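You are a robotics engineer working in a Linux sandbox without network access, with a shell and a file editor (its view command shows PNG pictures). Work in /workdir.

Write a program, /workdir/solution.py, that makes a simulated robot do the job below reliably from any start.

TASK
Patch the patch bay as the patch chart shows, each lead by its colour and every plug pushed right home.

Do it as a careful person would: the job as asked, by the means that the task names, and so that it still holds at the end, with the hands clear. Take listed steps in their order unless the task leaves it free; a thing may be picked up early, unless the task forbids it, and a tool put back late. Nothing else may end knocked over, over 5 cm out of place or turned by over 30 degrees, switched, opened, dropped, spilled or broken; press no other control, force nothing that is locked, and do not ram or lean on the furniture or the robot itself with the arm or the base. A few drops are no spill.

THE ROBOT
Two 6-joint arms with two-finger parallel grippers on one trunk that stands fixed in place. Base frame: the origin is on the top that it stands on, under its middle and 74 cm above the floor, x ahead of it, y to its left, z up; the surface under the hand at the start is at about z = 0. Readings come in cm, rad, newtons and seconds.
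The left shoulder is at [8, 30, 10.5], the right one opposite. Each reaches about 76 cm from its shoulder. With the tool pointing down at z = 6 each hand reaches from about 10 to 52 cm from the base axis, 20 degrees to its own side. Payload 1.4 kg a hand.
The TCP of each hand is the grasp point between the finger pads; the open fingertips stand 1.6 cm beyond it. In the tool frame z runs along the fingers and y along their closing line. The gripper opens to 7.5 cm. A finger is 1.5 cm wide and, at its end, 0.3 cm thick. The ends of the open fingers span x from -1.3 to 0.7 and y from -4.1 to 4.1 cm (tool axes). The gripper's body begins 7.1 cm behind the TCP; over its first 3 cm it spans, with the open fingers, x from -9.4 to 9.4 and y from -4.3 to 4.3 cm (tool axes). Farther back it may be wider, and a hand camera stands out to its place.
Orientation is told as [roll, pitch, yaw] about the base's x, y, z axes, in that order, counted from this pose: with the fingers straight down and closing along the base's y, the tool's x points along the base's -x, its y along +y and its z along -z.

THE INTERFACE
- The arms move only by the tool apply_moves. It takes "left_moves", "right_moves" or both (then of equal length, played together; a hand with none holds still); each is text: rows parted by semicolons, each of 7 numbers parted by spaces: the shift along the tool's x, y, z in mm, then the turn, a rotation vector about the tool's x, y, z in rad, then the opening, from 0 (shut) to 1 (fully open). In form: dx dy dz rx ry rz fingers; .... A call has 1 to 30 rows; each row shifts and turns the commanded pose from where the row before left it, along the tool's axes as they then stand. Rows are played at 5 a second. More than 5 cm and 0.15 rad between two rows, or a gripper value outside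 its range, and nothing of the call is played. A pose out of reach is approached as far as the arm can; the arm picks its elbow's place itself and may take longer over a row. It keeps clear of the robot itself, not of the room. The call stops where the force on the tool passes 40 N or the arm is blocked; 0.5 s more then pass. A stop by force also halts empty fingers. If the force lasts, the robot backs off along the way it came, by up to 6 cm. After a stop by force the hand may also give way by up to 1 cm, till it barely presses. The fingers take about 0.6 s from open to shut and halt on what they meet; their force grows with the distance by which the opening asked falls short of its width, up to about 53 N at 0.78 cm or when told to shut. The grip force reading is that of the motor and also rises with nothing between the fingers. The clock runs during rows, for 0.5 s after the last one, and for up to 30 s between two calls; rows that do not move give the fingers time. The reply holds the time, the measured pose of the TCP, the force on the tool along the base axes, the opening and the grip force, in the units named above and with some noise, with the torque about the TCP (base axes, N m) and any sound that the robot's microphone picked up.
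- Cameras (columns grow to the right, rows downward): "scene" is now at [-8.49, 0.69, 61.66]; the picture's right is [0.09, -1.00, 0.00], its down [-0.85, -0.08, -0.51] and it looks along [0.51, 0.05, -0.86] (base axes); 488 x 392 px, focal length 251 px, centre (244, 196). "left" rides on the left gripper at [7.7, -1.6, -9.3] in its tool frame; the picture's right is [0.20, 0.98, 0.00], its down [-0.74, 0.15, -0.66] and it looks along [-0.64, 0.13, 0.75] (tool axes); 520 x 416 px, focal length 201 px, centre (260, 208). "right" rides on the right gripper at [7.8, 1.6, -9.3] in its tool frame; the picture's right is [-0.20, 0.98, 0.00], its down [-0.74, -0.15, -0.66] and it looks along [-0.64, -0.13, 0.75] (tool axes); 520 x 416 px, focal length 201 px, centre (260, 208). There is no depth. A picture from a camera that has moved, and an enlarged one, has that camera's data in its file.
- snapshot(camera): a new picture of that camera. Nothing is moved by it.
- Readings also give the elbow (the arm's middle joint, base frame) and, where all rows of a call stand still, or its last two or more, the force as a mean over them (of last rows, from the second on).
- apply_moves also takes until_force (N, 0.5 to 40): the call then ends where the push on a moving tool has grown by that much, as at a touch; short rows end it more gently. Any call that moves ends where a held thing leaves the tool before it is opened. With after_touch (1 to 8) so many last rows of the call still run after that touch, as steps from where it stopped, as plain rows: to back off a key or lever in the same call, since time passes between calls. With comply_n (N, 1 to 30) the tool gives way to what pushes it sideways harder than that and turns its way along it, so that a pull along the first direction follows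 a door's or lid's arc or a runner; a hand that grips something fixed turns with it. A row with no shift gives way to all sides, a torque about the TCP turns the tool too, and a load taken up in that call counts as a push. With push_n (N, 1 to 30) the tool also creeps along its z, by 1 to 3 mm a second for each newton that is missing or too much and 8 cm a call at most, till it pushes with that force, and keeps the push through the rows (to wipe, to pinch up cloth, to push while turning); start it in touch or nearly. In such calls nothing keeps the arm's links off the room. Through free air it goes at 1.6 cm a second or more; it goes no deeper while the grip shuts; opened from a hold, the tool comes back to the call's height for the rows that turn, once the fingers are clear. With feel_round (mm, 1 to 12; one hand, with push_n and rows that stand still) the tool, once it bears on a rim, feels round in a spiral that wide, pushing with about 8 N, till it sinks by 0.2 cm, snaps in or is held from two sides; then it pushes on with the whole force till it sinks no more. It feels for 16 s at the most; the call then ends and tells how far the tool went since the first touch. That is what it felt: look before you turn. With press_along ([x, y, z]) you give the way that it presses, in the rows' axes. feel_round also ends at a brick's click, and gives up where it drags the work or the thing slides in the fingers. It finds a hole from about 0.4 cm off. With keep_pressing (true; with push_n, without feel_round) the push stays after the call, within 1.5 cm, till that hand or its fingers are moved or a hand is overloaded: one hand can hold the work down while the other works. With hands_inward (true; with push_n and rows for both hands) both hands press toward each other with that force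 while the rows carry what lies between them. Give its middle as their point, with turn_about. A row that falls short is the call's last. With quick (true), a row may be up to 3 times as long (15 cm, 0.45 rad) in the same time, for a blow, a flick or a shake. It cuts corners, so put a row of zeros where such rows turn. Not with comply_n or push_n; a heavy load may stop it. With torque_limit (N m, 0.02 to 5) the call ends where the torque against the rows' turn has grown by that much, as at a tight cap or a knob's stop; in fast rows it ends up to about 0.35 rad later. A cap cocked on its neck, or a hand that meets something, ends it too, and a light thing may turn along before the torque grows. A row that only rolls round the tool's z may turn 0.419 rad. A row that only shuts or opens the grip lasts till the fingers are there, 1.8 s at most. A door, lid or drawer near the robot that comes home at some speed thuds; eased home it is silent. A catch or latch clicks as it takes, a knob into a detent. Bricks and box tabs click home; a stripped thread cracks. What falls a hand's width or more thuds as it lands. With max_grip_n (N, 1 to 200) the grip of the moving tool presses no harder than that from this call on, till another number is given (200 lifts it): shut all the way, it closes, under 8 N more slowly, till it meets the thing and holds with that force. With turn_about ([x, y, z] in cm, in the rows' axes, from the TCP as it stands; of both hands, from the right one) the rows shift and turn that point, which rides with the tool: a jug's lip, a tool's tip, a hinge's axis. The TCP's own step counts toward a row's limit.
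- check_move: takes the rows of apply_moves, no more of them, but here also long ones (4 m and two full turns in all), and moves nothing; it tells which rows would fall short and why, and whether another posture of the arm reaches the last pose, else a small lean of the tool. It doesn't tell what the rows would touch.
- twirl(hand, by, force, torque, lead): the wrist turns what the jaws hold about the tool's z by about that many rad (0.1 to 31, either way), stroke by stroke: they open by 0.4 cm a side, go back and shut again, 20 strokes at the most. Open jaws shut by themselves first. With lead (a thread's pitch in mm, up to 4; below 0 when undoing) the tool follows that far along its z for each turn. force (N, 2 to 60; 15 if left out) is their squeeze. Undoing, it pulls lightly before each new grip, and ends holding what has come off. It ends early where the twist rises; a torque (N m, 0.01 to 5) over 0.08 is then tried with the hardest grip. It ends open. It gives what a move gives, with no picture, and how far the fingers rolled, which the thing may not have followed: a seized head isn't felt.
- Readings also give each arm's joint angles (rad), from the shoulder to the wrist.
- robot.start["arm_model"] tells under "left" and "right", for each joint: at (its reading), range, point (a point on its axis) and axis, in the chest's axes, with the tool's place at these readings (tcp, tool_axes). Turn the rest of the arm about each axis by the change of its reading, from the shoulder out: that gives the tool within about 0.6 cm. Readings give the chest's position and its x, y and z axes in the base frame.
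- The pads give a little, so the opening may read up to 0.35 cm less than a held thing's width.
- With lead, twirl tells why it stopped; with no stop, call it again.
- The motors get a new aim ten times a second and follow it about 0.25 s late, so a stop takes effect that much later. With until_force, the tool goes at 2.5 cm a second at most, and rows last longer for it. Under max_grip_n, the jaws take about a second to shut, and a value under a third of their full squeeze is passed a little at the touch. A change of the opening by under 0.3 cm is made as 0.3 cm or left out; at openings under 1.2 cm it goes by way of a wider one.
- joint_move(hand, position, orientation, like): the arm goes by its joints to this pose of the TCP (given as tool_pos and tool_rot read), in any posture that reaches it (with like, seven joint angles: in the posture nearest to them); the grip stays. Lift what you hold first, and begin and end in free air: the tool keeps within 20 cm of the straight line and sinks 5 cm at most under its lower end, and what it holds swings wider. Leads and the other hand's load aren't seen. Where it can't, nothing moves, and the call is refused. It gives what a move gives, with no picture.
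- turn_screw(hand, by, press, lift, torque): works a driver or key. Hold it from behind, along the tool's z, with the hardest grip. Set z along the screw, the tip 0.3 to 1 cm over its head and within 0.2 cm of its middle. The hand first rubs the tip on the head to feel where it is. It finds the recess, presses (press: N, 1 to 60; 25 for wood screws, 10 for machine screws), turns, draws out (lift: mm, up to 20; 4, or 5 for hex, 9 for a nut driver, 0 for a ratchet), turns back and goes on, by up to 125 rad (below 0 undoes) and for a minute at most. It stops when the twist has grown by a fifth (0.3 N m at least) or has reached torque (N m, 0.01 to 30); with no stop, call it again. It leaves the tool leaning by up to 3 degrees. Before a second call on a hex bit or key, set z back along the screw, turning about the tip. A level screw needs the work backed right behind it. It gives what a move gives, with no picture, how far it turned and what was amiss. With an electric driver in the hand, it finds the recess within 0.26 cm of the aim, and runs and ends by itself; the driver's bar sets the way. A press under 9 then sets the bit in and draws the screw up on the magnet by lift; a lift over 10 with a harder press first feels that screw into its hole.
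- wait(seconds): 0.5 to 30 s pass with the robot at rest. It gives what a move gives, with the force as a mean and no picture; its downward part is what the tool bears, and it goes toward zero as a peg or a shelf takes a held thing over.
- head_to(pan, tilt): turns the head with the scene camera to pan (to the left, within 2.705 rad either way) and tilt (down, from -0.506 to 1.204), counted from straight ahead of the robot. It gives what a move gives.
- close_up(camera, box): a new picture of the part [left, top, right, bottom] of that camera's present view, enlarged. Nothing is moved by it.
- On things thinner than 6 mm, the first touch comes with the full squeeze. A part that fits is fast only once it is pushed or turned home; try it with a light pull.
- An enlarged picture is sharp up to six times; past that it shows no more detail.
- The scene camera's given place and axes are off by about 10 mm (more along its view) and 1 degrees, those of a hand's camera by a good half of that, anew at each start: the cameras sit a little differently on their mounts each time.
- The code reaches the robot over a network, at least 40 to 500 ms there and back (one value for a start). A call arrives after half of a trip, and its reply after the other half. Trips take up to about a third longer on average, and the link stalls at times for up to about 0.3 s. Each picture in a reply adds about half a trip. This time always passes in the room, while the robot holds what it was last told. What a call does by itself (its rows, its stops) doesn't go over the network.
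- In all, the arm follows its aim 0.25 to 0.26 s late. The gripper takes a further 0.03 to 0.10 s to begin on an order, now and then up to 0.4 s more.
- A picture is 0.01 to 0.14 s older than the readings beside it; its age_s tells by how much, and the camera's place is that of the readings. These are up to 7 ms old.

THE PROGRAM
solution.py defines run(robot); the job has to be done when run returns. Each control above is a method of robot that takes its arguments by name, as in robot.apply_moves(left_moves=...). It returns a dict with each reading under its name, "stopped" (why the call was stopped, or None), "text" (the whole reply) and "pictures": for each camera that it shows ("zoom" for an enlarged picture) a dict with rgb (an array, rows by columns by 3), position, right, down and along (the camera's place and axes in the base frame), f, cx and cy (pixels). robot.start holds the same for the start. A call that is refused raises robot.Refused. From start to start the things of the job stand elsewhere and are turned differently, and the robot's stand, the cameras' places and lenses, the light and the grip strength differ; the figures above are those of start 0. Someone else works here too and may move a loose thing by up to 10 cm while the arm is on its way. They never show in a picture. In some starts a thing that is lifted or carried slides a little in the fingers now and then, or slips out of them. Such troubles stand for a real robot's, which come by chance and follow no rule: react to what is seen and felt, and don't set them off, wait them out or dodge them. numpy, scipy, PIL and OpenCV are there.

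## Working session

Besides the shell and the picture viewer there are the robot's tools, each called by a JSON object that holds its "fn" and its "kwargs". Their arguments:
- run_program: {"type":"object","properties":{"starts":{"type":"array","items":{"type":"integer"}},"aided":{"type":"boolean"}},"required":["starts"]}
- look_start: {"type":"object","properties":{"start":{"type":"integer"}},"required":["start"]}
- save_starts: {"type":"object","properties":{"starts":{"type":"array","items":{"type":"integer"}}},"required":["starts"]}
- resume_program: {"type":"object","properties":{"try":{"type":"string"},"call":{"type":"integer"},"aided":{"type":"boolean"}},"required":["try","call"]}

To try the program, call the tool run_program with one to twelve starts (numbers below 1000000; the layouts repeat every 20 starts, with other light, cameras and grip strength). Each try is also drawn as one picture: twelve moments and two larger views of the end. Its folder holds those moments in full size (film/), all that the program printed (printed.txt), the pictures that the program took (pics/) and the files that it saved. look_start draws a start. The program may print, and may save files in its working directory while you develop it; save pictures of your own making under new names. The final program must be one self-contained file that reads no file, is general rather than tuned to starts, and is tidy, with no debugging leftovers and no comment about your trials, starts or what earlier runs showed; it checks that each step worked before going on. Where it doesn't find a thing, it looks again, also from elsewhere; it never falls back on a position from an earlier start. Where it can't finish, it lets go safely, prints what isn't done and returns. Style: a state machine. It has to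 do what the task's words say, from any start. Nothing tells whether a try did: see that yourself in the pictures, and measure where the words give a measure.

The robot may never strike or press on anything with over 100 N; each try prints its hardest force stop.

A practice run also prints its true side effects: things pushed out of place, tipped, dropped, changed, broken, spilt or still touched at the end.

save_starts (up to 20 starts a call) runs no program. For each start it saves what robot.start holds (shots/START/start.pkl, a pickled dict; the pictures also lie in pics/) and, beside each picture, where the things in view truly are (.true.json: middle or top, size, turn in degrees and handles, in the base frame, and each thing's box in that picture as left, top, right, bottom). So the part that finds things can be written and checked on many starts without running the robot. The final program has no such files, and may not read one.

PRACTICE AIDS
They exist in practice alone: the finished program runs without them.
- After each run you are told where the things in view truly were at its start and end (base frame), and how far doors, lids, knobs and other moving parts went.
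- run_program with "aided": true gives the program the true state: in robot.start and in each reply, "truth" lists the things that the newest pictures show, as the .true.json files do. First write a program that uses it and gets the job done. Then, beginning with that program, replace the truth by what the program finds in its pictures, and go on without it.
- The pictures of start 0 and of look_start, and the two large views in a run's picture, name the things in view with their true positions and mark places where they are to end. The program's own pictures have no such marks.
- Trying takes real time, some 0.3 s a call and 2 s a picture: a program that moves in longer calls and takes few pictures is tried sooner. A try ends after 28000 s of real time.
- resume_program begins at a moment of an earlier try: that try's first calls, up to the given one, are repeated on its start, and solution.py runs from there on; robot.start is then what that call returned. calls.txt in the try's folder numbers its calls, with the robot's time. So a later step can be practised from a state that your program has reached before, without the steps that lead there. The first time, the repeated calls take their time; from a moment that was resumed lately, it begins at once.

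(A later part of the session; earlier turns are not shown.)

```bash
cd /workdir; cat src/k_job.py; cat t.py src/x_debug.py
```

```text
# ---------------------------------------------------------------- the job

PUSHES = (14, 18, 22, 24, 26, 26)      # newtons, one for each round of rocking
LOOKOUTS = ((40, 25, -75), (20, 14, -10), (26, 30, 0))      # x, y and bearing from which the left hand looks round
TRIES = 7                              # setbacks that one lead may cost


class State(enum.Enum):
    SET_UP = enum.auto()
    SURVEY = enum.auto()
    SEARCH = enum.auto()
    APPROACH = enum.auto()
    PICK = enum.auto()
    FREE = enum.auto()
    SHIFT = enum.auto()
    HAND_OVER = enum.auto()
    AIM = enum.auto()
    ENTER = enum.auto()
    PRESS = enum.auto()
    REGRIP = enum.auto()
    RELEASE = enum.auto()
    RESEAT = enum.auto()
    RECOVER = enum.auto()
    DONE = enum.auto()


class Patcher:
    """The state machine. Each state is a method that returns the next one."""

    def __init__(self, robot):
        self.link = Link(robot)
        self.arms = {arm.side: arm for arm in (Arm(self.link, 'left'), Arm(self.link, 'right'))}
        self.room = Room(Pose(np.array([200.0, 0, PANEL_Z]), np.eye(3)), [])
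        self.head = self.chart = self.print_ = None
        self.setbacks = Counter()
        self.colour = self.jack = self.plug = self.by_pin = self.giver = self.grasp = None
        self.held = self.target = self.yaw = None
        self.handled = set()   # leads that have been picked up
        self.catches = {}      # where a lead is caught under the bay, by colour
        self.proud = set()     # jacks whose plug is in, but not known to be home
        self.regrips = 0
        self.bias = np.zeros(3)
        self.carried = {}      # the plug that a hand holds, in its axes, by side

    def run(self):
        state = State.SET_UP
        while state is not State.DONE:
            note('=====', state.name, self.colour, self.jack, self.link.readings['clock'])  #DBG
            try:
                state = getattr(self, state.name.lower())()
            except (Setback, self.link.robot.Refused) as trouble:
                print(f'{state.name}: {trouble}')
                note('SETBACK', state.name, trouble)  #DBG
                self.setbacks[self.colour] += 1
                state = State.RECOVER
        self.report()

    def report(self):
        if self.chart is None:
            print('Not done: the bay and its chart were not made out, so nothing is patched.')
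            return
        left = [f'{colour} in {("back", "front")[row]} jack {column + 1}'
                for colour in self.chart for row, column in self.open_jacks(colour)]
        left += [f'the plug in {("back", "front")[row]} jack {column + 1} pushed home' for row, column in self.proud]
        print('Not done: ' + ', '.join(left) if left else 'All leads are patched.')

    # -- helpers

    def open_jacks(self, colour):
        """The jacks that a lead still has to go into; the front one first, which leaves it more slack."""
        return [jack for jack in ((1, self.chart[colour][1]), (0, self.chart[colour][0])) if jack not in self.room.seated]

    def tether(self):
        """The top of the present lead's other plug, if that is plugged in."""
        return next((self.room.mouth(jack) + 4 * UP for jack, colour in self.room.seated.items()
                     if colour == self.colour), None)

    def leash(self, arm):
        """The point that holds the present lead, and how far from it the hand may lay its plug."""
        if self.colour in self.catches:
            return self.catches[self.colour], flat_distance(self.catches[self.colour], arm.pose.p) - 1
        return (arm.pose.p, np.inf) if self.tether() is None else (self.tether(), TETHER - 4)

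    def travel(self, arm, goal):
        gap = max(arm.gap, arm.opening * STROKE)
        arm.follow(route(self.room, arm.side, arm.pose, goal, gap, self.carried.get(arm.side)))

    def park(self, arm):
        if np.linalg.norm(arm.pose.p - parked(arm.side).p) > 3:
            self.travel(arm, parked(arm.side))

    def pickers(self, colour):
        """The sides that may pick a lead's next plug: those whose other hand reaches its jack well."""
        merits = {side: plugging_way(self.room, self.arms[-side], self.open_jacks(colour)[0])[0] for side in self.arms}
        return [side for side in merits if merits[side] > max(merits.values()) - 1.8]

    def back_off(self, arm, shift):
        arm.glide(eased(arm.side, shifted(arm.pose, shift)), 2.0)

    def lay_down(self, arm):
        """Puts the hand's plug on the table where it can be picked up again."""
        held = self.carried[arm.side]
        lay = resting_pose(self.room, arm.side, arm.pose, held, self.pickers(self.colour), *self.leash(arm))
        if lay is None:
            raise Setback('there is no free place for the plug')
        self.travel(arm, shifted(lay, 2.5 * UP))
        arm.glide(lay, 1.0)
        arm.grip(BARREL_GAP)
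        del self.carried[arm.side]
        self.back_off(arm, 4 * UP)

    def check_grip(self, arm, low, high):
        if not low < arm.gap < high:
            self.carried.pop(arm.side, None)
            raise Setback(f"the {arm.hand} hand hasn't got the {self.colour} plug: its fingers are {arm.gap} cm apart")

    # -- states

    def set_up(self):
        """Clears the view, then reads the bay and the chart."""
        for arm in self.arms.values():
            self.park(arm)
            for lean in (-0.3, -0.3, None):
                if calibrate(arm) or lean is None:
                    break
                arm.glide(Pose(arm.pose.p, arm.pose.R @ turn([0, -lean, 0])))
        self.head = Head(self.link, HEAD_TILT - 0.08 * self.setbacks[None])
        panel, view = self.head.find_bay(blank_print(), JACK_PATCHES)
        self.print_ = top_view(view, view.grey, panel, PRINT_HALF, PRINT_SCALE)[0]
        bay = self.head.set_level(panel)
        self.room = Room(bay, [table_edge(self.head.lens, side) for side in (1, -1)])
        self.chart = self.head.read_chart()
        print('Chart (back jack, front jack):', {colour: (a + 1, b + 1) for colour, (a, b) in self.chart.items()})
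        note('edges', self.room.edges)  #DBG
        return State.SURVEY

    def survey(self):
        """Checks the bay, finds the loose plugs and chooses the next one."""
        self.colour = None
        for arm in self.arms.values():
            self.park(arm)
        self.check_bay()
        for self.jack in self.proud:
            if self.setbacks[self.room.seated[self.jack]] < TRIES:
                self.colour = self.room.seated[self.jack]
                return State.RESEAT
        wanted = [colour for colour in self.chart if self.open_jacks(colour) and self.setbacks[colour] < TRIES]
        if not wanted:
            return State.DONE
        views = [self.head.look(np.array([[x, y * side, 0] for x in (8, 50) for y in (-4, 50)])) for side in (1, -1)]
        self.room.loose = [(colour, plug) for colour in self.chart if self.open_jacks(colour) for plug in best_apart(
            [plug for view in views for plug in lying_plugs(view, self.room, colour)])[:len(self.open_jacks(colour))]]
        for view in views: mark(view, 'survey', [p for _, p in self.room.loose], whole=True)  #DBG
        note('loose', [(c[0], p.centre.round(1).tolist(), round(bearing(p.axis)), round(p.score, 2)) for c, p in self.room.loose])  #DBG
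        self.find_catches()
        if self.choose(wanted):
            return State.APPROACH
        self.colour = min(wanted, key=lambda colour: self.setbacks[colour])
        return State.SEARCH

    def choose(self, wanted):
        """Settles on a loose plug and a hand for it: caught leads first, then half-done ones, then near ones."""
        choices = []
        for colour in wanted:
            caught, pickers = colour in self.catches, self.pickers(colour)
            for plug, by_pin in itertools.product([plug for other, plug in self.room.loose if other == colour], {False, not caught}):
                grasp = best_grasp(self.room, plug, pickers if by_pin else self.arms, by_pin)
                if grasp is None:
                    continue
                cost = grasp.cost + self.setbacks[colour] + 12 * max(0.6 - plug.score, 0)
                if caught:
                    cost += 0.3 * flat_distance(plug.centre, self.catches[colour]) - 12
                else:
                    cost += 2.5 * (not by_pin) + 4 * len(self.open_jacks(colour)) + 0.06 * abs(plug.centre[1])
                choices.append((cost, colour, plug, by_pin, self.arms[grasp.side]))
        if choices:
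            _, self.colour, self.plug, self.by_pin, self.giver = min(choices, key=lambda choice: choice[0])
            self.jack = self.open_jacks(self.colour)[0]
        return bool(choices)

    def search(self):
        """Looks for a plug with the hands' cameras, which also see behind the bay and under the leads."""
        for arm in self.arms.values():
            for x, y, yaw in LOOKOUTS:
                self.travel(arm, eased(arm.side, Pose(np.array([x, y * arm.side, 15.0]), tool_axes(yaw * arm.side, 0))))
                view = arm.look().placed(arm.pose)
                self.room.loose = [(colour, plug) for colour, plug in self.room.loose if colour != self.colour]
                self.room.loose += [(self.colour, plug) for plug in lying_plugs(view, self.room, self.colour)[:2]]
                mark(view, 'search', [p for _, p in self.room.loose])  #DBG
                if self.choose([self.colour]):
                    if self.giver is not arm:
                        self.park(arm)
                    return State.APPROACH
            self.park(arm)
        raise Setback(f'no {self.colour} plug is in view and within reach')

    def check_bay(self):
        """Finds the bay again, and takes a jack that shows empty off the list of those done."""
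        panel, view = self.head.find_bay(self.print_, JACK_PATCHES + LABEL_PATCHES, self.room.bay)
        self.room.bay = level_pose(panel)
        mark(view, 'bay', panel=panel, whole=True)  #DBG
        for jack in list(self.room.seated):
            patch = (*JACKS[jack][:2], 1.0, 1.0)
            worths = match_patches(view, self.print_, [patch], panel, 0.25)[2]
            if worths.max(initial=0) > 0.85:
                print(f'The {self.room.seated.pop(jack)} plug has come out of its jack.')
                self.proud.discard(jack)

    def find_catches(self):
        """Notes which of the leads that lie as they were found run under the bay."""
        for colour in set(self.chart) - self.handled:
            found = [self.room.catch(plug) for other, plug in self.room.loose if other == colour]
            place, length = max(found, key=lambda catch: catch[1], default=(None, 0))
            self.catches.pop(colour, None)
            if length > 0:
                self.catches[colour] = place
        note('catches', self.catches)  #DBG

    def plan_grasp(self):
        """The grasp in the hand's own readings, which are off from the room by `bias`."""
        plug = self.plug._replace(centre=self.plug.centre - self.bias)
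        for self.by_pin in ((True, False) if self.by_pin else (False,)):
            self.grasp = best_grasp(self.room, plug, [self.giver.side], self.by_pin, 0.0)
            if self.grasp is not None:
                note('grasp', self.by_pin, round(self.grasp.cost, 1), self.giver.hand, self.grasp.pose.p, self.grasp.pose.R[:, 2], self.grasp.gap, 'bias', self.bias)  #DBG
                return shifted(self.grasp.pose, self.bias)
        raise Setback(f'the {self.colour} plug lies where the {self.giver.hand} hand cannot take it')

    def adopt_plug(self, seen):
        """Takes the hand's sight of the chosen plug for the last one; a small difference is put down to the readings."""
        bias = (self.bias + seen.centre - self.plug.centre) * [1, 1, 0]
        self.bias = bias if np.linalg.norm(bias) < 2.2 else np.zeros(3)
        self.room.loose = [(colour, plug) for colour, plug in self.room.loose if plug is not self.plug]
        self.plug = seen

    def approach(self):
        """Brings the hand over the plug, and follows the plug if it has been moved."""
        arm = self.giver
        arm.opening, self.bias = LOOKING_GAP / STROKE, np.zeros(3)
        for _ in range(3):
            pose = self.plan_grasp()
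            hovers = [eased(arm.side, shifted(pose, pose.R @ [x, 0, z])) for x, z in ((-3.5, -7), (0, -7), (2, -7), (0, -11))]
            self.travel(arm, max(hovers, key=lambda hover: min(self.room.clearance(arm.side, hover, LOOKING_GAP), 1.5)))
            view, expected = arm.look().placed(arm.pose), self.plug
            found = lying_plugs(view, self.room, self.colour, expected.centre, 13)
            mark(view, 'hover', found, whole=True)  #DBG
            note('hover', [((p.centre - expected.centre).round(1).tolist(), round(bearing(p.axis)), round(p.score, 2)) for p in found])  #DBG
            if not found:
                break
            seen = max(found, key=lambda plug: plug.score - 0.1 * min(flat_distance(plug.centre, expected.centre), 4))
            stayed = flat_distance(seen.centre, expected.centre) < 3 and abs(seen.axis @ expected.axis) > 0.9
            self.adopt_plug(seen._replace(axis=np.sign(seen.axis @ expected.axis) * seen.axis) if stayed else seen)
            if stayed:
                return State.PICK
        raise Setback(f"the {self.colour} plug isn't where it was seen")

    def line_up(self):
        """Holds the hand just over the plug till a close look agrees with where it is; gives the grasp."""
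        arm, pose = self.giver, self.plan_grasp()
        for _ in range(3):
            above = shifted(pose, -2.5 * pose.R[:, 2])
            if self.room.clearance(arm.side, shifted(above, -self.bias), LOOKING_GAP) < 0:
                arm.opening = self.grasp.gap / STROKE
            if np.linalg.norm(rotvec(arm.pose.R.T @ pose.R)) > 0.6:
                self.travel(arm, eased(arm.side, shifted(above, 2 * UP)))
            arm.glide(above, 2.0)
            seen = sight_lying(arm, self.colour, self.plug)
            if seen is None:
                raise Setback(f"the {self.colour} plug isn't under the hand")
            self.adopt_plug(seen)
            pose = self.plan_grasp()
            if np.linalg.norm(pose.p - 2.5 * pose.R[:, 2] - arm.pose.p) < 1.8 and np.linalg.norm(rotvec(arm.pose.R.T @ pose.R)) < 0.3:
                break
        return pose

    def pick(self):
        """Takes the plug by its pin, or by its barrel if it first has to be freed or laid elsewhere."""
        arm, pose = self.giver, self.line_up()
        width = (0.3, 0.8) if self.by_pin else (1.0, 1.6)
        arm.opening = self.grasp.gap / STROKE
        near = shifted(pose, -1.8 * pose.R[:, 2])
        arm.follow(steps(arm.pose, near, 0.6, 0.06) + steps(near, shifted(pose, -0.3 * UP), 0.6, 0.06), free=False)
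        arm.grip(0)
        for further in (0.6, 1.1):
            if self.by_pin and 0.8 < arm.gap < 1.6:
                # The fingers' slanted edges have met the barrel.
                arm.grip(self.grasp.gap)
                goal = shifted(pose, further * heading(bearing(self.plug.axis)))
                arm.follow([shifted(goal, 0.6 * UP), shifted(goal, 0.6 * UP), goal, shifted(goal, -0.3 * UP)], free=False)
                arm.grip(0)
        self.check_grip(arm, *width)
        self.handled.add(self.colour)
        self.carried[arm.side] = within(self.plug, pose)
        self.back_off(arm, 2.2 * UP - 0.5 * pose.R[:, 2])
        self.check_grip(arm, *width)
        if self.by_pin:
            return State.HAND_OVER
        return State.FREE if self.colour in self.catches else State.SHIFT

    def free(self):
        """Draws the lead out from under the bay. It is free once it follows the hand without holding it back."""
        arm = self.giver
        path = way_out(self.room, arm.side, arm.pose, self.carried[arm.side], self.catches[self.colour])
        arm.follow(path, free=False)
        held_back = np.linalg.norm(arm.pose.p - path[-1].p)
        note('free', self.catches[self.colour], path[0].p, path[-1].p, held_back)  #DBG
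        arm.relax()
        self.check_grip(arm, 1.0, 1.6)
        if held_back < 1.3:
            del self.catches[self.colour]
        return State.SHIFT

    def shift(self):
        """Lays a plug that is held by its barrel where its pin can be taken."""
        self.lay_down(self.giver)
        self.setbacks[self.colour] += 0.5
        return State.SURVEY

    def hand_over(self):
        """Stands the plug up and passes it to the other hand, which takes it by the barrel."""
        giver, taker = self.giver, self.arms[-self.giver.side]
        way = meeting(self.room, giver.side, self.carried[giver.side], self.room.mouth(self.jack), self.tether())
        note('meeting', way.give.p, way.yaw)  #DBG
        self.travel(giver, way.give)
        self.check_grip(giver, 0.3, 0.8)
        if np.linalg.norm(giver.pose.p - way.give.p) > 2 and self.tether() is None:
            self.catches[self.colour] = self.room.catch(self.plug)[0]
            raise Setback(f'the {self.colour} lead is caught')
        plug = placed(self.carried[giver.side], giver.pose)
        planned = barrel_hold(plug, way.yaw)
        taker.opening = LOOKING_GAP / STROKE
        self.travel(taker, stand_off(planned, 5))
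        for distance, reach in ((2.2, 3.5), (0, 1.5), (0, 1.2), (0, 1.2)):
            plug = sight_offered(taker, self.colour, plug, reach)
            if plug is None:
                raise Setback(f"the {self.colour} plug isn't standing in the {giver.hand} hand")
            seen = within(plug, taker.pose)
            if np.all(np.abs(seen.centre - HOLD) < [0.3, 0.25, 0.3]):
                break
            x, _, z = within(plug, planned).axis
            hold = barrel_hold(plug, way.yaw, np.clip(np.degrees(np.arctan2(x, z)), HOLD_ANGLE - 5, HOLD_ANGLE + 6))
            taker.glide(stand_off(hold, distance), 1.0)
        else:
            seen = within(plug, taker.pose)
        taker.grip(0)
        self.check_grip(taker, 1.1, 1.5)
        giver.grip(LETTING_GAP)
        del self.carried[giver.side]
        self.carried[taker.side] = seen._replace(centre=seen.centre * [1, 0, 1], axis=unit(seen.axis * [1, 0, 1]))
        giver.glide(backed_off(giver.pose), 2.0)
        self.park(giver)
        self.held = Held(taker, self.colour, self.carried[taker.side])
        self.target = Target(taker, self.room, self.print_, self.jack)
        self.held.measure()
        return State.AIM

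    def find_jack(self, holding):
        """Finds the panel from a little way off, then takes the hand over the jack."""
        held, target, arm = self.held, self.target, self.held.arm
        for back in (7, 10, 4, 13):
            self.yaw = plugging_way(self.room, arm, self.jack, held.plug)[1]
            aside = -back * heading(self.yaw) @ target.panel.R.T
            self.travel(arm, eased(arm.side, target.pose(held.plug, self.yaw, 4.5, aside)))
            if holding:
                held.measure()
                self.carried[arm.side] = held.plug
            expected = target.mouth
            if not target.search():
                continue
            self.room.bay = level_pose(target.panel)
            if flat_distance(target.mouth, expected) < 4:
                self.travel(arm, target.pose(held.plug, self.yaw, 2.6))
                return
        raise Setback("the hand's camera doesn't find the panel")

    def aim(self):
        """Brings the plug's tip square over its jack."""
        self.find_jack(holding=True)
        self.held.measure()
        if not self.held.views:
            raise Setback(f"the {self.colour} plug isn't to be seen in the fingers")
        return State.ENTER

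    def come_down(self):
        """Lowers the tip to just over the jack, setting it right on the way."""
        held, target, arm = self.held, self.target, self.held.arm
        for _ in range(5):
            if not target.look(held):
                self.find_jack(holding=True)
                continue
            off = target.offset(held.tip)
            if not held.views:
                arm.glide(target.pose(held.plug, self.yaw, 2.0), 1.0)
                held.measure()
            elif np.linalg.norm(off[:2]) < 0.22 and off[2] < 1.1:
                return
            arm.follow(steps(arm.pose, target.pose(held.plug, self.yaw, 1.4), 0.8, 0.05)
                       + [target.pose(held.plug, self.yaw, height) for height in (1.0, 0.7)])

    def depth(self):
        """How deep the pin is in its jack, by the last look."""
        return PIN_LENGTH - self.target.offset(self.held.root)[2]

    def enter(self):
        """Sets the tip into the jack's mouth. After a miss it sweeps any cable off the jack, and feels round."""
        held, target, arm = self.held, self.target, self.held.arm
        for attempt in range(6):
            self.come_down()

            def tip_at(height, aside=0.0):
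                return target.pose(held.plug, self.yaw, height, aside)

            path = [tip_at(0.45), tip_at(0.3)]
            if attempt > 0 and attempt % 2 == 0:
                side = 1.5 * heading(bearing(target.panel.R[:, 0]) + 45 + 90 * attempt / 2)
                path = [tip_at(0.8, side), tip_at(0.3, side)] + [tip_at(0.1, k * side) for k in np.linspace(1, -0.5, 7)]
                path += [tip_at(0.3, -0.2 * side), tip_at(0.3)]
            path += [tip_at(height) for height in (0, -0.3, -0.7, -1.1)]
            if attempt % 2:
                path += [tip_at(-1.1, 0.025 * k * heading(45 * k)) for k in range(1, 21)] + [tip_at(-1.1)]
            arm.follow(path, free=False)
            target.look(held)
            if self.depth() > 0.5 and np.linalg.norm(target.offset(held.root)[:2]) < 0.8:
                self.room.seated[self.jack], self.regrips = self.colour, 0
                self.proud.add(self.jack)
                del self.carried[arm.side]
                return State.PRESS
            self.back_off(arm, 2.5 * UP)
            held.measure()
        raise Setback(f"the {self.colour} plug doesn't find its jack")

    def press(self):
        """Rocks the plug about the jack's mouth under a growing push till it is home."""
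        held, target, arm = self.held, self.target, self.held.arm
        for push in PUSHES:
            upright = target.pose(held.plug, self.yaw, -min(self.depth() + 1.2, PIN_LENGTH + 0.2))
            rocks = [np.radians(4) * heading(45 * k) for k in range(9)]
            path = [Pose(target.mouth + turn(w) @ (upright.p - target.mouth), turn(w) @ upright.R)
                    for w in (np.zeros(3), *rocks, np.zeros(3))]
            arm.follow(path, push=-push * UP)
            snapped = 'snap' in arm.heard
            seen = target.look(held) and held.seen
            note('press', push, 'snap' * snapped, round(self.depth(), 2))  #DBG
            if snapped and self.depth() > PIN_LENGTH - 0.4 or seen and push > 20 and self.depth() > PIN_LENGTH - 0.08:
                return State.RELEASE
            if arm.gap < 0.9 or (held.plug.centre - HOLD) @ held.plug.axis < -0.6:
                break
        return State.REGRIP

    def regrip(self):
        """Takes a new hold on the plug that stands in its jack, as it may have slid in the fingers."""
        held, target, arm = self.held, self.target, self.held.arm
        self.regrips += 1
        if self.regrips > 2:
            raise Setback(f"the {self.colour} plug doesn't go home")
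        arm.relax()
        arm.grip(LETTING_GAP)
        target.look(held)
        depth = np.clip(self.depth(), 0.8, PIN_LENGTH)
        arm.glide(target.pose(HELD, self.yaw, 0.2 - depth), 0.6)
        arm.grip(0)
        self.check_grip(arm, 1.1, 1.5)
        standing = Plug(target.mouth + (TIP - depth) * UP, -UP, 1.0)
        held.plug = within(standing, target.hand)
        target.look(held)
        return State.PRESS

    def release(self):
        """Lets go of the plug and makes sure that it stands home."""
        held, target, arm = self.held, self.target, self.held.arm
        arm.relax()
        arm.grip(LETTING_GAP)
        seen = target.look(held) and held.seen
        note('released', round(self.depth(), 2))  #DBG
        if seen and self.depth() < PIN_LENGTH - 0.35:
            return State.REGRIP
        self.proud.remove(self.jack)
        self.back_off(arm, arm.pose.R @ [0, 0, -3.0] + 4 * UP)
        return State.SURVEY

    def reseat(self):
        """Comes down with open fingers round a plug that was left proud of its jack."""
        arm = max(self.arms.values(), key=lambda arm: plugging_way(self.room, arm, self.jack)[0])
        arm.opening, self.regrips = LETTING_GAP / STROKE, 0
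        self.held, self.target = Held(arm, self.colour, HELD), Target(arm, self.room, self.print_, self.jack)
        self.find_jack(holding=False)
        if not self.target.look():
            raise Setback("the hand's camera has lost the panel")
        arm.glide(self.target.pose(HELD, self.yaw, -2.0), 0.8)
        return State.REGRIP

    def recover(self):
        """Frees both hands. A plug that is in its jack stays there; any other is laid on the table."""
        for arm in sorted(self.arms.values(), key=lambda arm: arm.side in self.carried):
            self.attempt(arm.relax)
            if arm.side in self.carried and arm.gap > 0.25:
                if self.room.from_bay(placed(self.carried[arm.side], arm.pose).centre) < TIP + 1:
                    self.attempt(self.back_off, arm, 4.5 * UP)
                self.attempt(self.lay_down, arm)
            self.carried.pop(arm.side, None)
            if np.linalg.norm(arm.pose.p - parked(arm.side).p) > 3:
                self.attempt(arm.grip, LETTING_GAP)
                outward = heading(bearing(arm.pose.p - SHOULDER * [1, arm.side, 1]))
                if not self.attempt(self.back_off, arm, arm.pose.R @ [0.5, 0, -5.0]):
                    self.attempt(self.back_off, arm, 5 * outward + 2 * UP)
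                if not self.attempt(self.park, arm):
                    self.attempt(arm.swing_to, parked(arm.side))
        if self.setbacks[None] >= TRIES:
            return State.DONE
        return State.SET_UP if self.chart is None else State.SURVEY

    def attempt(self, action, *arguments):
        """Tells whether an action worked."""
        try:
            action(*arguments)
        except (Setback, self.link.robot.Refused) as trouble:
            print(f'RECOVER: {trouble}')
            note('NOTE recover', action.__name__, str(trouble)[:50])  #DBG
            return False
        return True


def run(robot):
    Patcher(robot).run()
_survey=Patcher.survey
def _s(self):
    if len(self.room.seated)>=10 and not self.proud: return _survey(self)
    if sum(self.setbacks.values())>=6 or self.link.readings['clock']>1100: return State.DONE
    return _survey(self)
Patcher.survey=_s
print=lambda *a:None


import os, pickle
np.set_printoptions(precision=2, suppress=True, linewidth=250)
_LOG = None
_N = [0]
def _fmt(x):
    if isinstance(x, (float, np.floating)): return '%.2f' % x
    if isinstance(x, (tuple, list)): return '(' + ' '.join(_fmt(y) for y in x) + ')'
    return str(x)
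def note(*a):
    global _LOG
    if _LOG is None: _LOG = open('log.txt', 'w')
    _LOG.write(' '.join(_fmt(x) for x in a) + '\n'); _LOG.flush()
def note_move(arm, r):
    ex = [l[:160] for l in r['text'].split('\n') if not l.startswith(('clock', 'left_', 'right_', 'chest', 'head', 'left joints', 'right joints'))]
    note('  mv', '%.1f' % r['clock'], arm.hand[0], arm.pose.p, 'lag', arm.aim.p - arm.pose.p, 'F', np.round(r[arm.hand + '_force']).astype(int), 'gap', arm.gap, *ex)
def mark(view, tag, plugs=(), panel=None, mouth=None, points=(), whole=False, **extra):
    im = np.clip(view.rgb[:, :, ::-1] * 1.35, 0, 255).astype(np.uint8).copy(); col = (255, 255, 0)
    ip = lambda p: tuple(int(np.clip(round(x * 16), -1e6, 1e6)) for x in p)
    for p in plugs:
        for pr in (BARREL, PIN):
            c, _ = outline(view, pr, p.centre, p.axis); cv2.polylines(im, [np.round(c * 16).astype(np.int32)], True, col, 1, cv2.LINE_AA, 4)
    if panel is not None:
        for j in JACKS.reshape(-1, 3):
            c = view.project(panel.p + (j + 0.33 * heading(np.arange(0, 360, 30))) @ panel.R.T)
            cv2.polylines(im, [np.round(np.clip(c, -9999, 9999) * 16).astype(np.int32)], True, (255, 0, 255), 1, cv2.LINE_AA, 4)
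    for p in points: cv2.circle(im, ip(p), 40, col, 1, cv2.LINE_AA, 4)
    _N[0] += 1
    plain = lambda x: [plain(y) for y in x] if isinstance(x, (list, tuple)) else x
    pickle.dump(dict(rgb=view.rgb.astype(np.uint8), position=view.eye, right=view.axes[0], down=view.axes[1], along=view.axes[2], f=view.f, cx=view.middle[0] + 0.5, cy=view.middle[1] + 0.5,
                     tone=log_colours(view.rgb[:9, :9])[2, 2] - view.logs[2, 2], plugs=plain(plugs), panel=plain(panel), **{k: plain(v) for k, v in extra.items()}), open('m%03d_%s.pkl' % (_N[0], tag), 'wb'))
    cv2.imwrite('m%03d_%s.jpg' % (_N[0], tag), im, [cv2.IMWRITE_JPEG_QUALITY, 88]); note('  pic', _N[0], tag)
```

```bash
cd /workdir; cat src/d_bay.py src/f_arm.py
```

```text
# ---------------------------------------------------------------- the bay

PRINT_HALF, PRINT_SCALE = np.array([7.5, 14.5]), 16
# Patches of the panel that are matched one by one, as (x, y, half height, half width): jacks, then labels.
JACK_PATCHES = [(x, y, 1.0, 1.0) for x, y, _ in JACKS.reshape(-1, 3)]
LABEL_PATCHES = [(x + 2.0 * np.sign(x), y, 0.875, 1.875) for x, y, _ in JACKS.reshape(-1, 3)]


def plane_points(half, scale):
    """The points of a plane that the pixels of its top view show: rows run along -x, columns along -y."""
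    x, y = (h - (np.arange(round(2 * h * scale)) + 0.5) / scale for h in half)
    return np.dstack([*np.meshgrid(x, y, indexing='ij'), np.zeros((len(x), len(y)))])


def top_view(view, image, pose, half, scale):
    """An image resampled on a plane, and where the picture covers it."""
    points = pose.p + plane_points(half, scale) @ pose.R.T
    return sample(image, view.project(points)), view.shows(points)


def blank_print():
    """A stand-in for the panel's print: a light plate with dark jacks."""
    points = plane_points(PRINT_HALF, PRINT_SCALE)
    away = np.linalg.norm(points[:, :, None] - JACKS.reshape(-1, 3), axis=-1).min(axis=-1)
    outside = np.any(np.abs(points[..., :2]) > BAY_HALF - [0, 0.9], axis=-1)
    return cv2.GaussianBlur((-0.8 * (away < 0.62) - 1.0 * (away < 0.35) - 0.8 * outside).astype(np.float32), (0, 0), 1)


def detail(image, scale):
    """The marks of a top view, without its shading, at four pixels a cm."""
    marks = np.clip(image - cv2.GaussianBlur(image, (0, 0), 0.9 * scale), -0.5, 0.15)
    marks = cv2.GaussianBlur(marks, (0, 0), 0.2 * scale) - cv2.GaussianBlur(marks, (0, 0), 0.9 * scale)
    return cv2.resize(marks, None, fx=4 / scale, fy=4 / scale, interpolation=cv2.INTER_AREA)


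def search_panel(view, print_, poses, reach):
    """Rough poses of the panel, best first: each given pose, shifted in its plane to where it fits."""
    wanted = detail(print_, PRINT_SCALE)
    found = []
    for pose in poses:
        flat, covered = top_view(view, view.grey, pose, PRINT_HALF + reach, 8)
        fit = cv2.matchTemplate(detail(flat, 8) * covered[::2, ::2], wanted, cv2.TM_CCORR)
        shift = reach - np.array(np.unravel_index(fit.argmax(), fit.shape)) / 4
        found.append((fit.max(), Pose(pose.p + pose.R[:, :2] @ shift, pose.R)))
    return [pose for _, pose in sorted(found, key=lambda item: -item[0])]


def match_patches(view, print_, patches, pose, reach):
    """Points of the panel, the pixels that show them and how well they match."""
    flat, covered = top_view(view, view.grey, pose, PRINT_HALF + reach, PRINT_SCALE)
    slack = round(reach * PRINT_SCALE)
    points, seen, worths = [], [], []
    for x, y, *half in patches:
        top, left = np.round((PRINT_HALF - [x, y] - half) * PRINT_SCALE).astype(int)
        rows, columns = np.round(2 * np.array(half) * PRINT_SCALE).astype(int)
        window = np.s_[top:top + rows + 2 * slack, left:left + columns + 2 * slack]
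        if covered[window].mean() < 0.85:
            continue
        fit = cv2.matchTemplate(flat[window], print_[top:top + rows, left:left + columns], cv2.TM_CCOEFF_NORMED)
        i, j = np.unravel_index(fit.argmax(), fit.shape)
        if fit[i, j] > 0.55 and 0 < min(i, j) and max(i, j) < 2 * slack:
            fine = [0.5 * (a - c) / (a - 2 * b + c - 1e-9) for a, b, c in (fit[i - 1:i + 2, j], fit[i, j - 1:j + 2])]
            points.append([x, y, 0])
            seen.append([*([x, y] + (slack - np.add((i, j), fine)) / PRINT_SCALE), 0])
            worths.append(fit[i, j])
    seen = pose.p + np.reshape(seen, (-1, 3)) @ pose.R.T
    return np.reshape(points, (-1, 3)), view.project(seen), np.array(worths)


def fit_panel(view, print_, patches, guess, doubt):
    """The panel's pose and the summed worth of the patches that agree with it."""
    def pose(x):
        return Pose(guess.p + x[:3], turn(x[3:]) @ guess.R)

    def misses(x):
        return view.project(pose(x).p + points @ pose(x).R.T) - pixels

    def residuals(x):
        return np.r_[(2.5 * weights * np.arctan(misses(x) / noise)).ravel(), x / np.repeat(doubt, 3)]

    x = np.zeros(6)
    for reach in (1.25, 0.75, 0.375, 0.375):
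        points, pixels, worths = match_patches(view, print_, patches, pose(x), reach)
        if len(points) < 2:
            return guess, 0.0
        weights = ramp(worths, 0.4, 0.85)[:, None]
        scale = view.f / np.linalg.norm(pose(x).p + points @ pose(x).R.T - view.eye, axis=1, keepdims=True)
        for noise in (0.5 * reach * scale, 0.16 * reach * scale):
            x = least_squares(residuals, x, x_scale=np.repeat([1, 0.05], 3), max_nfev=20).x
    agree = np.linalg.norm(misses(x) / scale, axis=1) < 0.08
    return pose(x), float(worths[agree].sum())


def locate_panel(view, print_, poses, reach, doubt, patches=JACK_PATCHES + LABEL_PATCHES):
    fits = [fit_panel(view, print_, patches, guess, doubt) for guess in search_panel(view, print_, poses, reach)[:3]]
    return max(fits, key=lambda fit: fit[1])


# ---------------------------------------------------------------- the arms

FINGERS_DOWN = np.diag([-1.0, 1.0, -1.0])
SHOULDER, SHOULDER_OFFSET = np.array([6.0, 30.0, 10.5]), 2.0
UPPER_ARM, FOREARM, FOREARM_BEND, WRIST = 26.4, np.hypot(24.5, 6.0), np.arctan2(6.0, 24.5), 7.4
TCP_FROM_WRIST = np.array([4.395, 0.0, 16.63])
LOWEST = np.array([-2.583, -1.536, 0.035, -1.536, 0.035, -2.059])
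HIGHEST = np.array([3.019, 2.059, 3.054, 1.536, 3.107, 2.059])
SLACK = np.array([4.5, 13, 10, 8, 8, 8]) / 1000        # how far friction keeps a joint behind its aim, rad
STIFFNESS = np.array([80, 80, 80, 10, 10, 10])         # N m / rad
STROKE, FINGER_END = 7.5, 1.6


class Setback(Exception):
    """A step didn't work."""


def tool_axes(yaw, pitch):
    """Fingers that point along a bearing, `pitch` degrees up from straight down."""
    return about_z(yaw) @ turn([0, -np.radians(pitch), 0]) @ FINGERS_DOWN


def shifted(pose, shift):
    return Pose(pose.p + shift, pose.R)


def placed(plug, pose):
    """A plug that is told in a pose's axes, in the base frame."""
    return Plug(pose.p + pose.R @ plug.centre, pose.R @ plug.axis, plug.score)


def within(plug, pose):
    return Plug((plug.centre - pose.p) @ pose.R, plug.axis @ pose.R, plug.score)


def between(a, b, share):
    return Pose(a.p + share * (b.p - a.p), a.R @ turn(share * rotvec(a.R.T @ b.R)))


def steps(a, b, length, angle):
    """Poses from a, which is left out, to b, no farther apart than given."""
    count = int(np.ceil(max(np.linalg.norm(b.p - a.p) / length, np.linalg.norm(rotvec(a.R.T @ b.R)) / angle, 1)))
    return [between(a, b, k / count) for k in range(1, count + 1)]


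def joints_for(side, pose):
    """Joint angles for a pose of the left (1) or right (-1) tool; those of the stretched arm if it is too far."""
    x, z = pose.R[:, 0], pose.R[:, 2]
    wrist = pose.p - pose.R @ TCP_FROM_WRIST - SHOULDER * [1, side, 1]
    azimuth = np.arctan2(wrist[1], wrist[0])
    out = np.array([np.cos(azimuth), np.sin(azimuth), 0])
    dip = np.arctan2(-z[2], z @ out)
    r, h = wrist @ out - SHOULDER_OFFSET - WRIST * np.cos(dip), wrist[2] + WRIST * np.sin(dip)
    span = np.hypot(r, h)
    rise = np.arctan2(h, r) + np.arccos(min((span ** 2 + UPPER_ARM ** 2 - FOREARM ** 2) / (2 * span * UPPER_ARM), 1))
    fore = FOREARM_BEND - np.arctan2(h - UPPER_ARM * np.sin(rise), r - UPPER_ARM * np.cos(rise))
    under = -np.sin(dip) * out - np.cos(dip) * UP
    roll = np.arctan2(-pose.R[:, 1] @ under, x @ under)
    swing = np.arcsin(np.clip(z[1] * out[0] - z[0] * out[1], -1, 1))
    return np.array([-side * azimuth, np.pi / 2 - rise, fore + rise, dip - fore, np.pi / 2 + side * swing, -side * roll])


def leeway(q):
    """How far the joints stay from their ends and the elbow from being stretched, in rad."""
    return min((q - LOWEST).min(), (HIGHEST - q).min(), q[2] - FOREARM_BEND - 0.3)


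def links(side, q):
    """The elbow, the wrist and the tool's pose at these joint angles."""
    out = np.array([np.cos(q[0]), -side * np.sin(q[0]), 0])

    def ray(rise):
        return np.cos(rise) * out + np.sin(rise) * UP

    fore = q[1] + q[2] - np.pi / 2
    dip, swing, roll = fore + q[3], side * (q[4] - np.pi / 2), -side * q[5]
    elbow = SHOULDER * [1, side, 1] + SHOULDER_OFFSET * out + UPPER_ARM * ray(np.pi / 2 - q[1])
    wrist = elbow + FOREARM * ray(FOREARM_BEND - fore) + WRIST * ray(-dip)
    z = np.cos(swing) * ray(-dip) + np.sin(swing) * np.array([-out[1], out[0], 0])
    under = ray(-dip - np.pi / 2)
    x = np.cos(roll) * under + np.sin(roll) * np.cross(z, under)
    axes = np.column_stack([x, np.cross(z, x), z])
    return elbow, wrist, Pose(wrist + axes @ TCP_FROM_WRIST, axes)


def pose_at(side, q):
    return links(side, np.clip(q, LOWEST + 0.005, HIGHEST - 0.005))[2]


def eased(side, pose):
    """The pose, leaned toward or away from the shoulder as little as it takes to be within reach."""
    level = unit(np.cross(UP, pose.p - SHOULDER * [1, side, 1]))
    leaned = (Pose(pose.p, turn(np.radians(a) * level) @ pose.R) for a in sorted(range(-45, 46, 3), key=abs))
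    return next((other for other in leaned if leeway(joints_for(side, other)) > 0.04), pose)


class Link:
    """The robot and its latest readings."""

    def __init__(self, robot):
        self.robot, self.readings = robot, robot.start

    def move(self, **arguments):
        self.readings = self.robot.apply_moves(**arguments)
        return self.readings

    def picture(self, camera, box=None):
        if box is None:
            return self.robot.snapshot(camera=camera)['pictures'][camera]
        return self.robot.close_up(camera=camera, box=box)['pictures']['zoom']


def zoom_box(view, pixels, margin):
    """A box of the picture's shape that holds these pixels, or as many of them as the picture does."""
    low = np.clip(np.min(pixels, axis=0) - margin, 0, view.size)
    high = np.clip(np.max(pixels, axis=0) + margin, 0, view.size)
    half = view.size / 2 * np.clip(np.max((high - low) / view.size), 1 / 6, 1)
    middle = np.clip((low + high) / 2, half, view.size - half)
    return [int(x) for x in (*(middle - half), *(middle + half))]


class Arm:
    """One arm with its camera. Aims lead the wanted poses by the joints' friction and give."""

    def __init__(self, link, hand):
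        self.link, self.hand, self.side = link, hand, 1 if hand == 'left' else -1
        self.aim, self.opening = self.pose, 1.0
        picture = link.readings['pictures'][hand]
        self.tone = white_balance(picture)
        self.lens = View(picture).within(self.pose)
        self.mount = np.zeros(3)
        self.heard = ''

    @property
    def pose(self):
        position, angles = (self.link.readings[f'{self.hand}_tool_{key}'] for key in ('pos', 'rot'))
        return Pose(np.array(position), Rotation.from_euler('xyz', angles).as_matrix() @ FINGERS_DOWN)

    @property
    def gap(self):
        return self.link.readings[f'{self.hand}_finger_gap']

    def look(self, points=None, margin=0.0):
        """A view in the tool's axes; enlarged around these points of it, with a margin in cm, if any."""
        box = None
        if points is not None:
            points = np.atleast_2d(points) - self.mount
            scale = self.lens.f / np.linalg.norm(points[0] - self.lens.eye)
            box = zoom_box(self.lens, self.lens.project(points), margin * scale)
        view = View(self.link.picture(self.hand, box), self.tone)
        view.eye, view.axes = self.lens.eye + self.mount, self.lens.axes
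        return view

    def play(self, aims):
        """Sends the arm through these aims, one a row."""
        rows = []
        for far in aims:
            for aim in steps(self.aim, far, 4.8, 0.145):
                rows.append((aim, [*10 * (aim.p - self.aim.p) @ self.aim.R, *rotvec(self.aim.R.T @ aim.R), self.opening]))
                self.aim = aim
        self.heard = ''
        for first in range(0, len(rows), 30):
            text = ';'.join(' '.join(f'{x:.5f}' for x in row) for _, row in rows[first:first + 30])
            reply = self.link.move(**{f'{self.hand}_moves': text})
            self.heard += reply['text']
            note_move(self, reply)  #DBG
            if reply['stopped'] or 'out of reach' in reply['text']:
                self.aim = self.pose
                raise Setback(f"the {self.hand} arm didn't get there: {reply['stopped'] or 'out of reach'}")

    def follow(self, poses, push=None, free=True):
        """Takes the tool through these poses. `push` is a force for it to bear on what it meets."""
        q = joints_for(self.side, self.pose)
        path = np.array([q] + [joints_for(self.side, pose) for pose in poses])
        aims = []
        for k in range(1, len(path)):
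            lead = SLACK * np.tanh((path[min(k + 2, len(path) - 1)] - path[max(k - 3, 0)]) / 0.002)
            if push is not None:
                lead = self.give(path[k], push)
            aims.append(pose_at(self.side, path[k] + lead))
        self.play(aims + aims[-1:])
        if free and push is None:
            q = joints_for(self.side, self.pose)
            lag = np.clip(joints_for(self.side, self.aim) - q, -1.3 * SLACK, 1.3 * SLACK)
            self.aim = links(self.side, q + lag)[2]

    def give(self, q, force):
        """How far each joint gives way under a force at the TCP."""
        here = links(self.side, q)[2].p
        levers = np.array([links(self.side, q + step)[2].p - here for step in 1e-5 * np.eye(6)]) / 1e-3
        return levers @ force / STIFFNESS

    def glide(self, pose, step=1.5, free=True):
        """A straight move at `step` cm a row."""
        self.follow(steps(self.pose, pose, step, 0.06 * step), free=free)

    def swing_to(self, pose):
        """Goes to a pose in any posture that reaches it."""
        angles = Rotation.from_matrix(pose.R @ FINGERS_DOWN).as_euler('xyz')
        self.link.readings = self.link.robot.joint_move(hand=self.hand, position=list(pose.p), orientation=list(angles))
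        self.aim = self.pose

    def relax(self):
        """Takes off any push."""
        self.play(steps(self.aim, self.pose, 2.0, 0.08))

    def grip(self, gap):
        self.opening = min(gap / STROKE, 1.0)
        self.play([self.aim] * 2)
```

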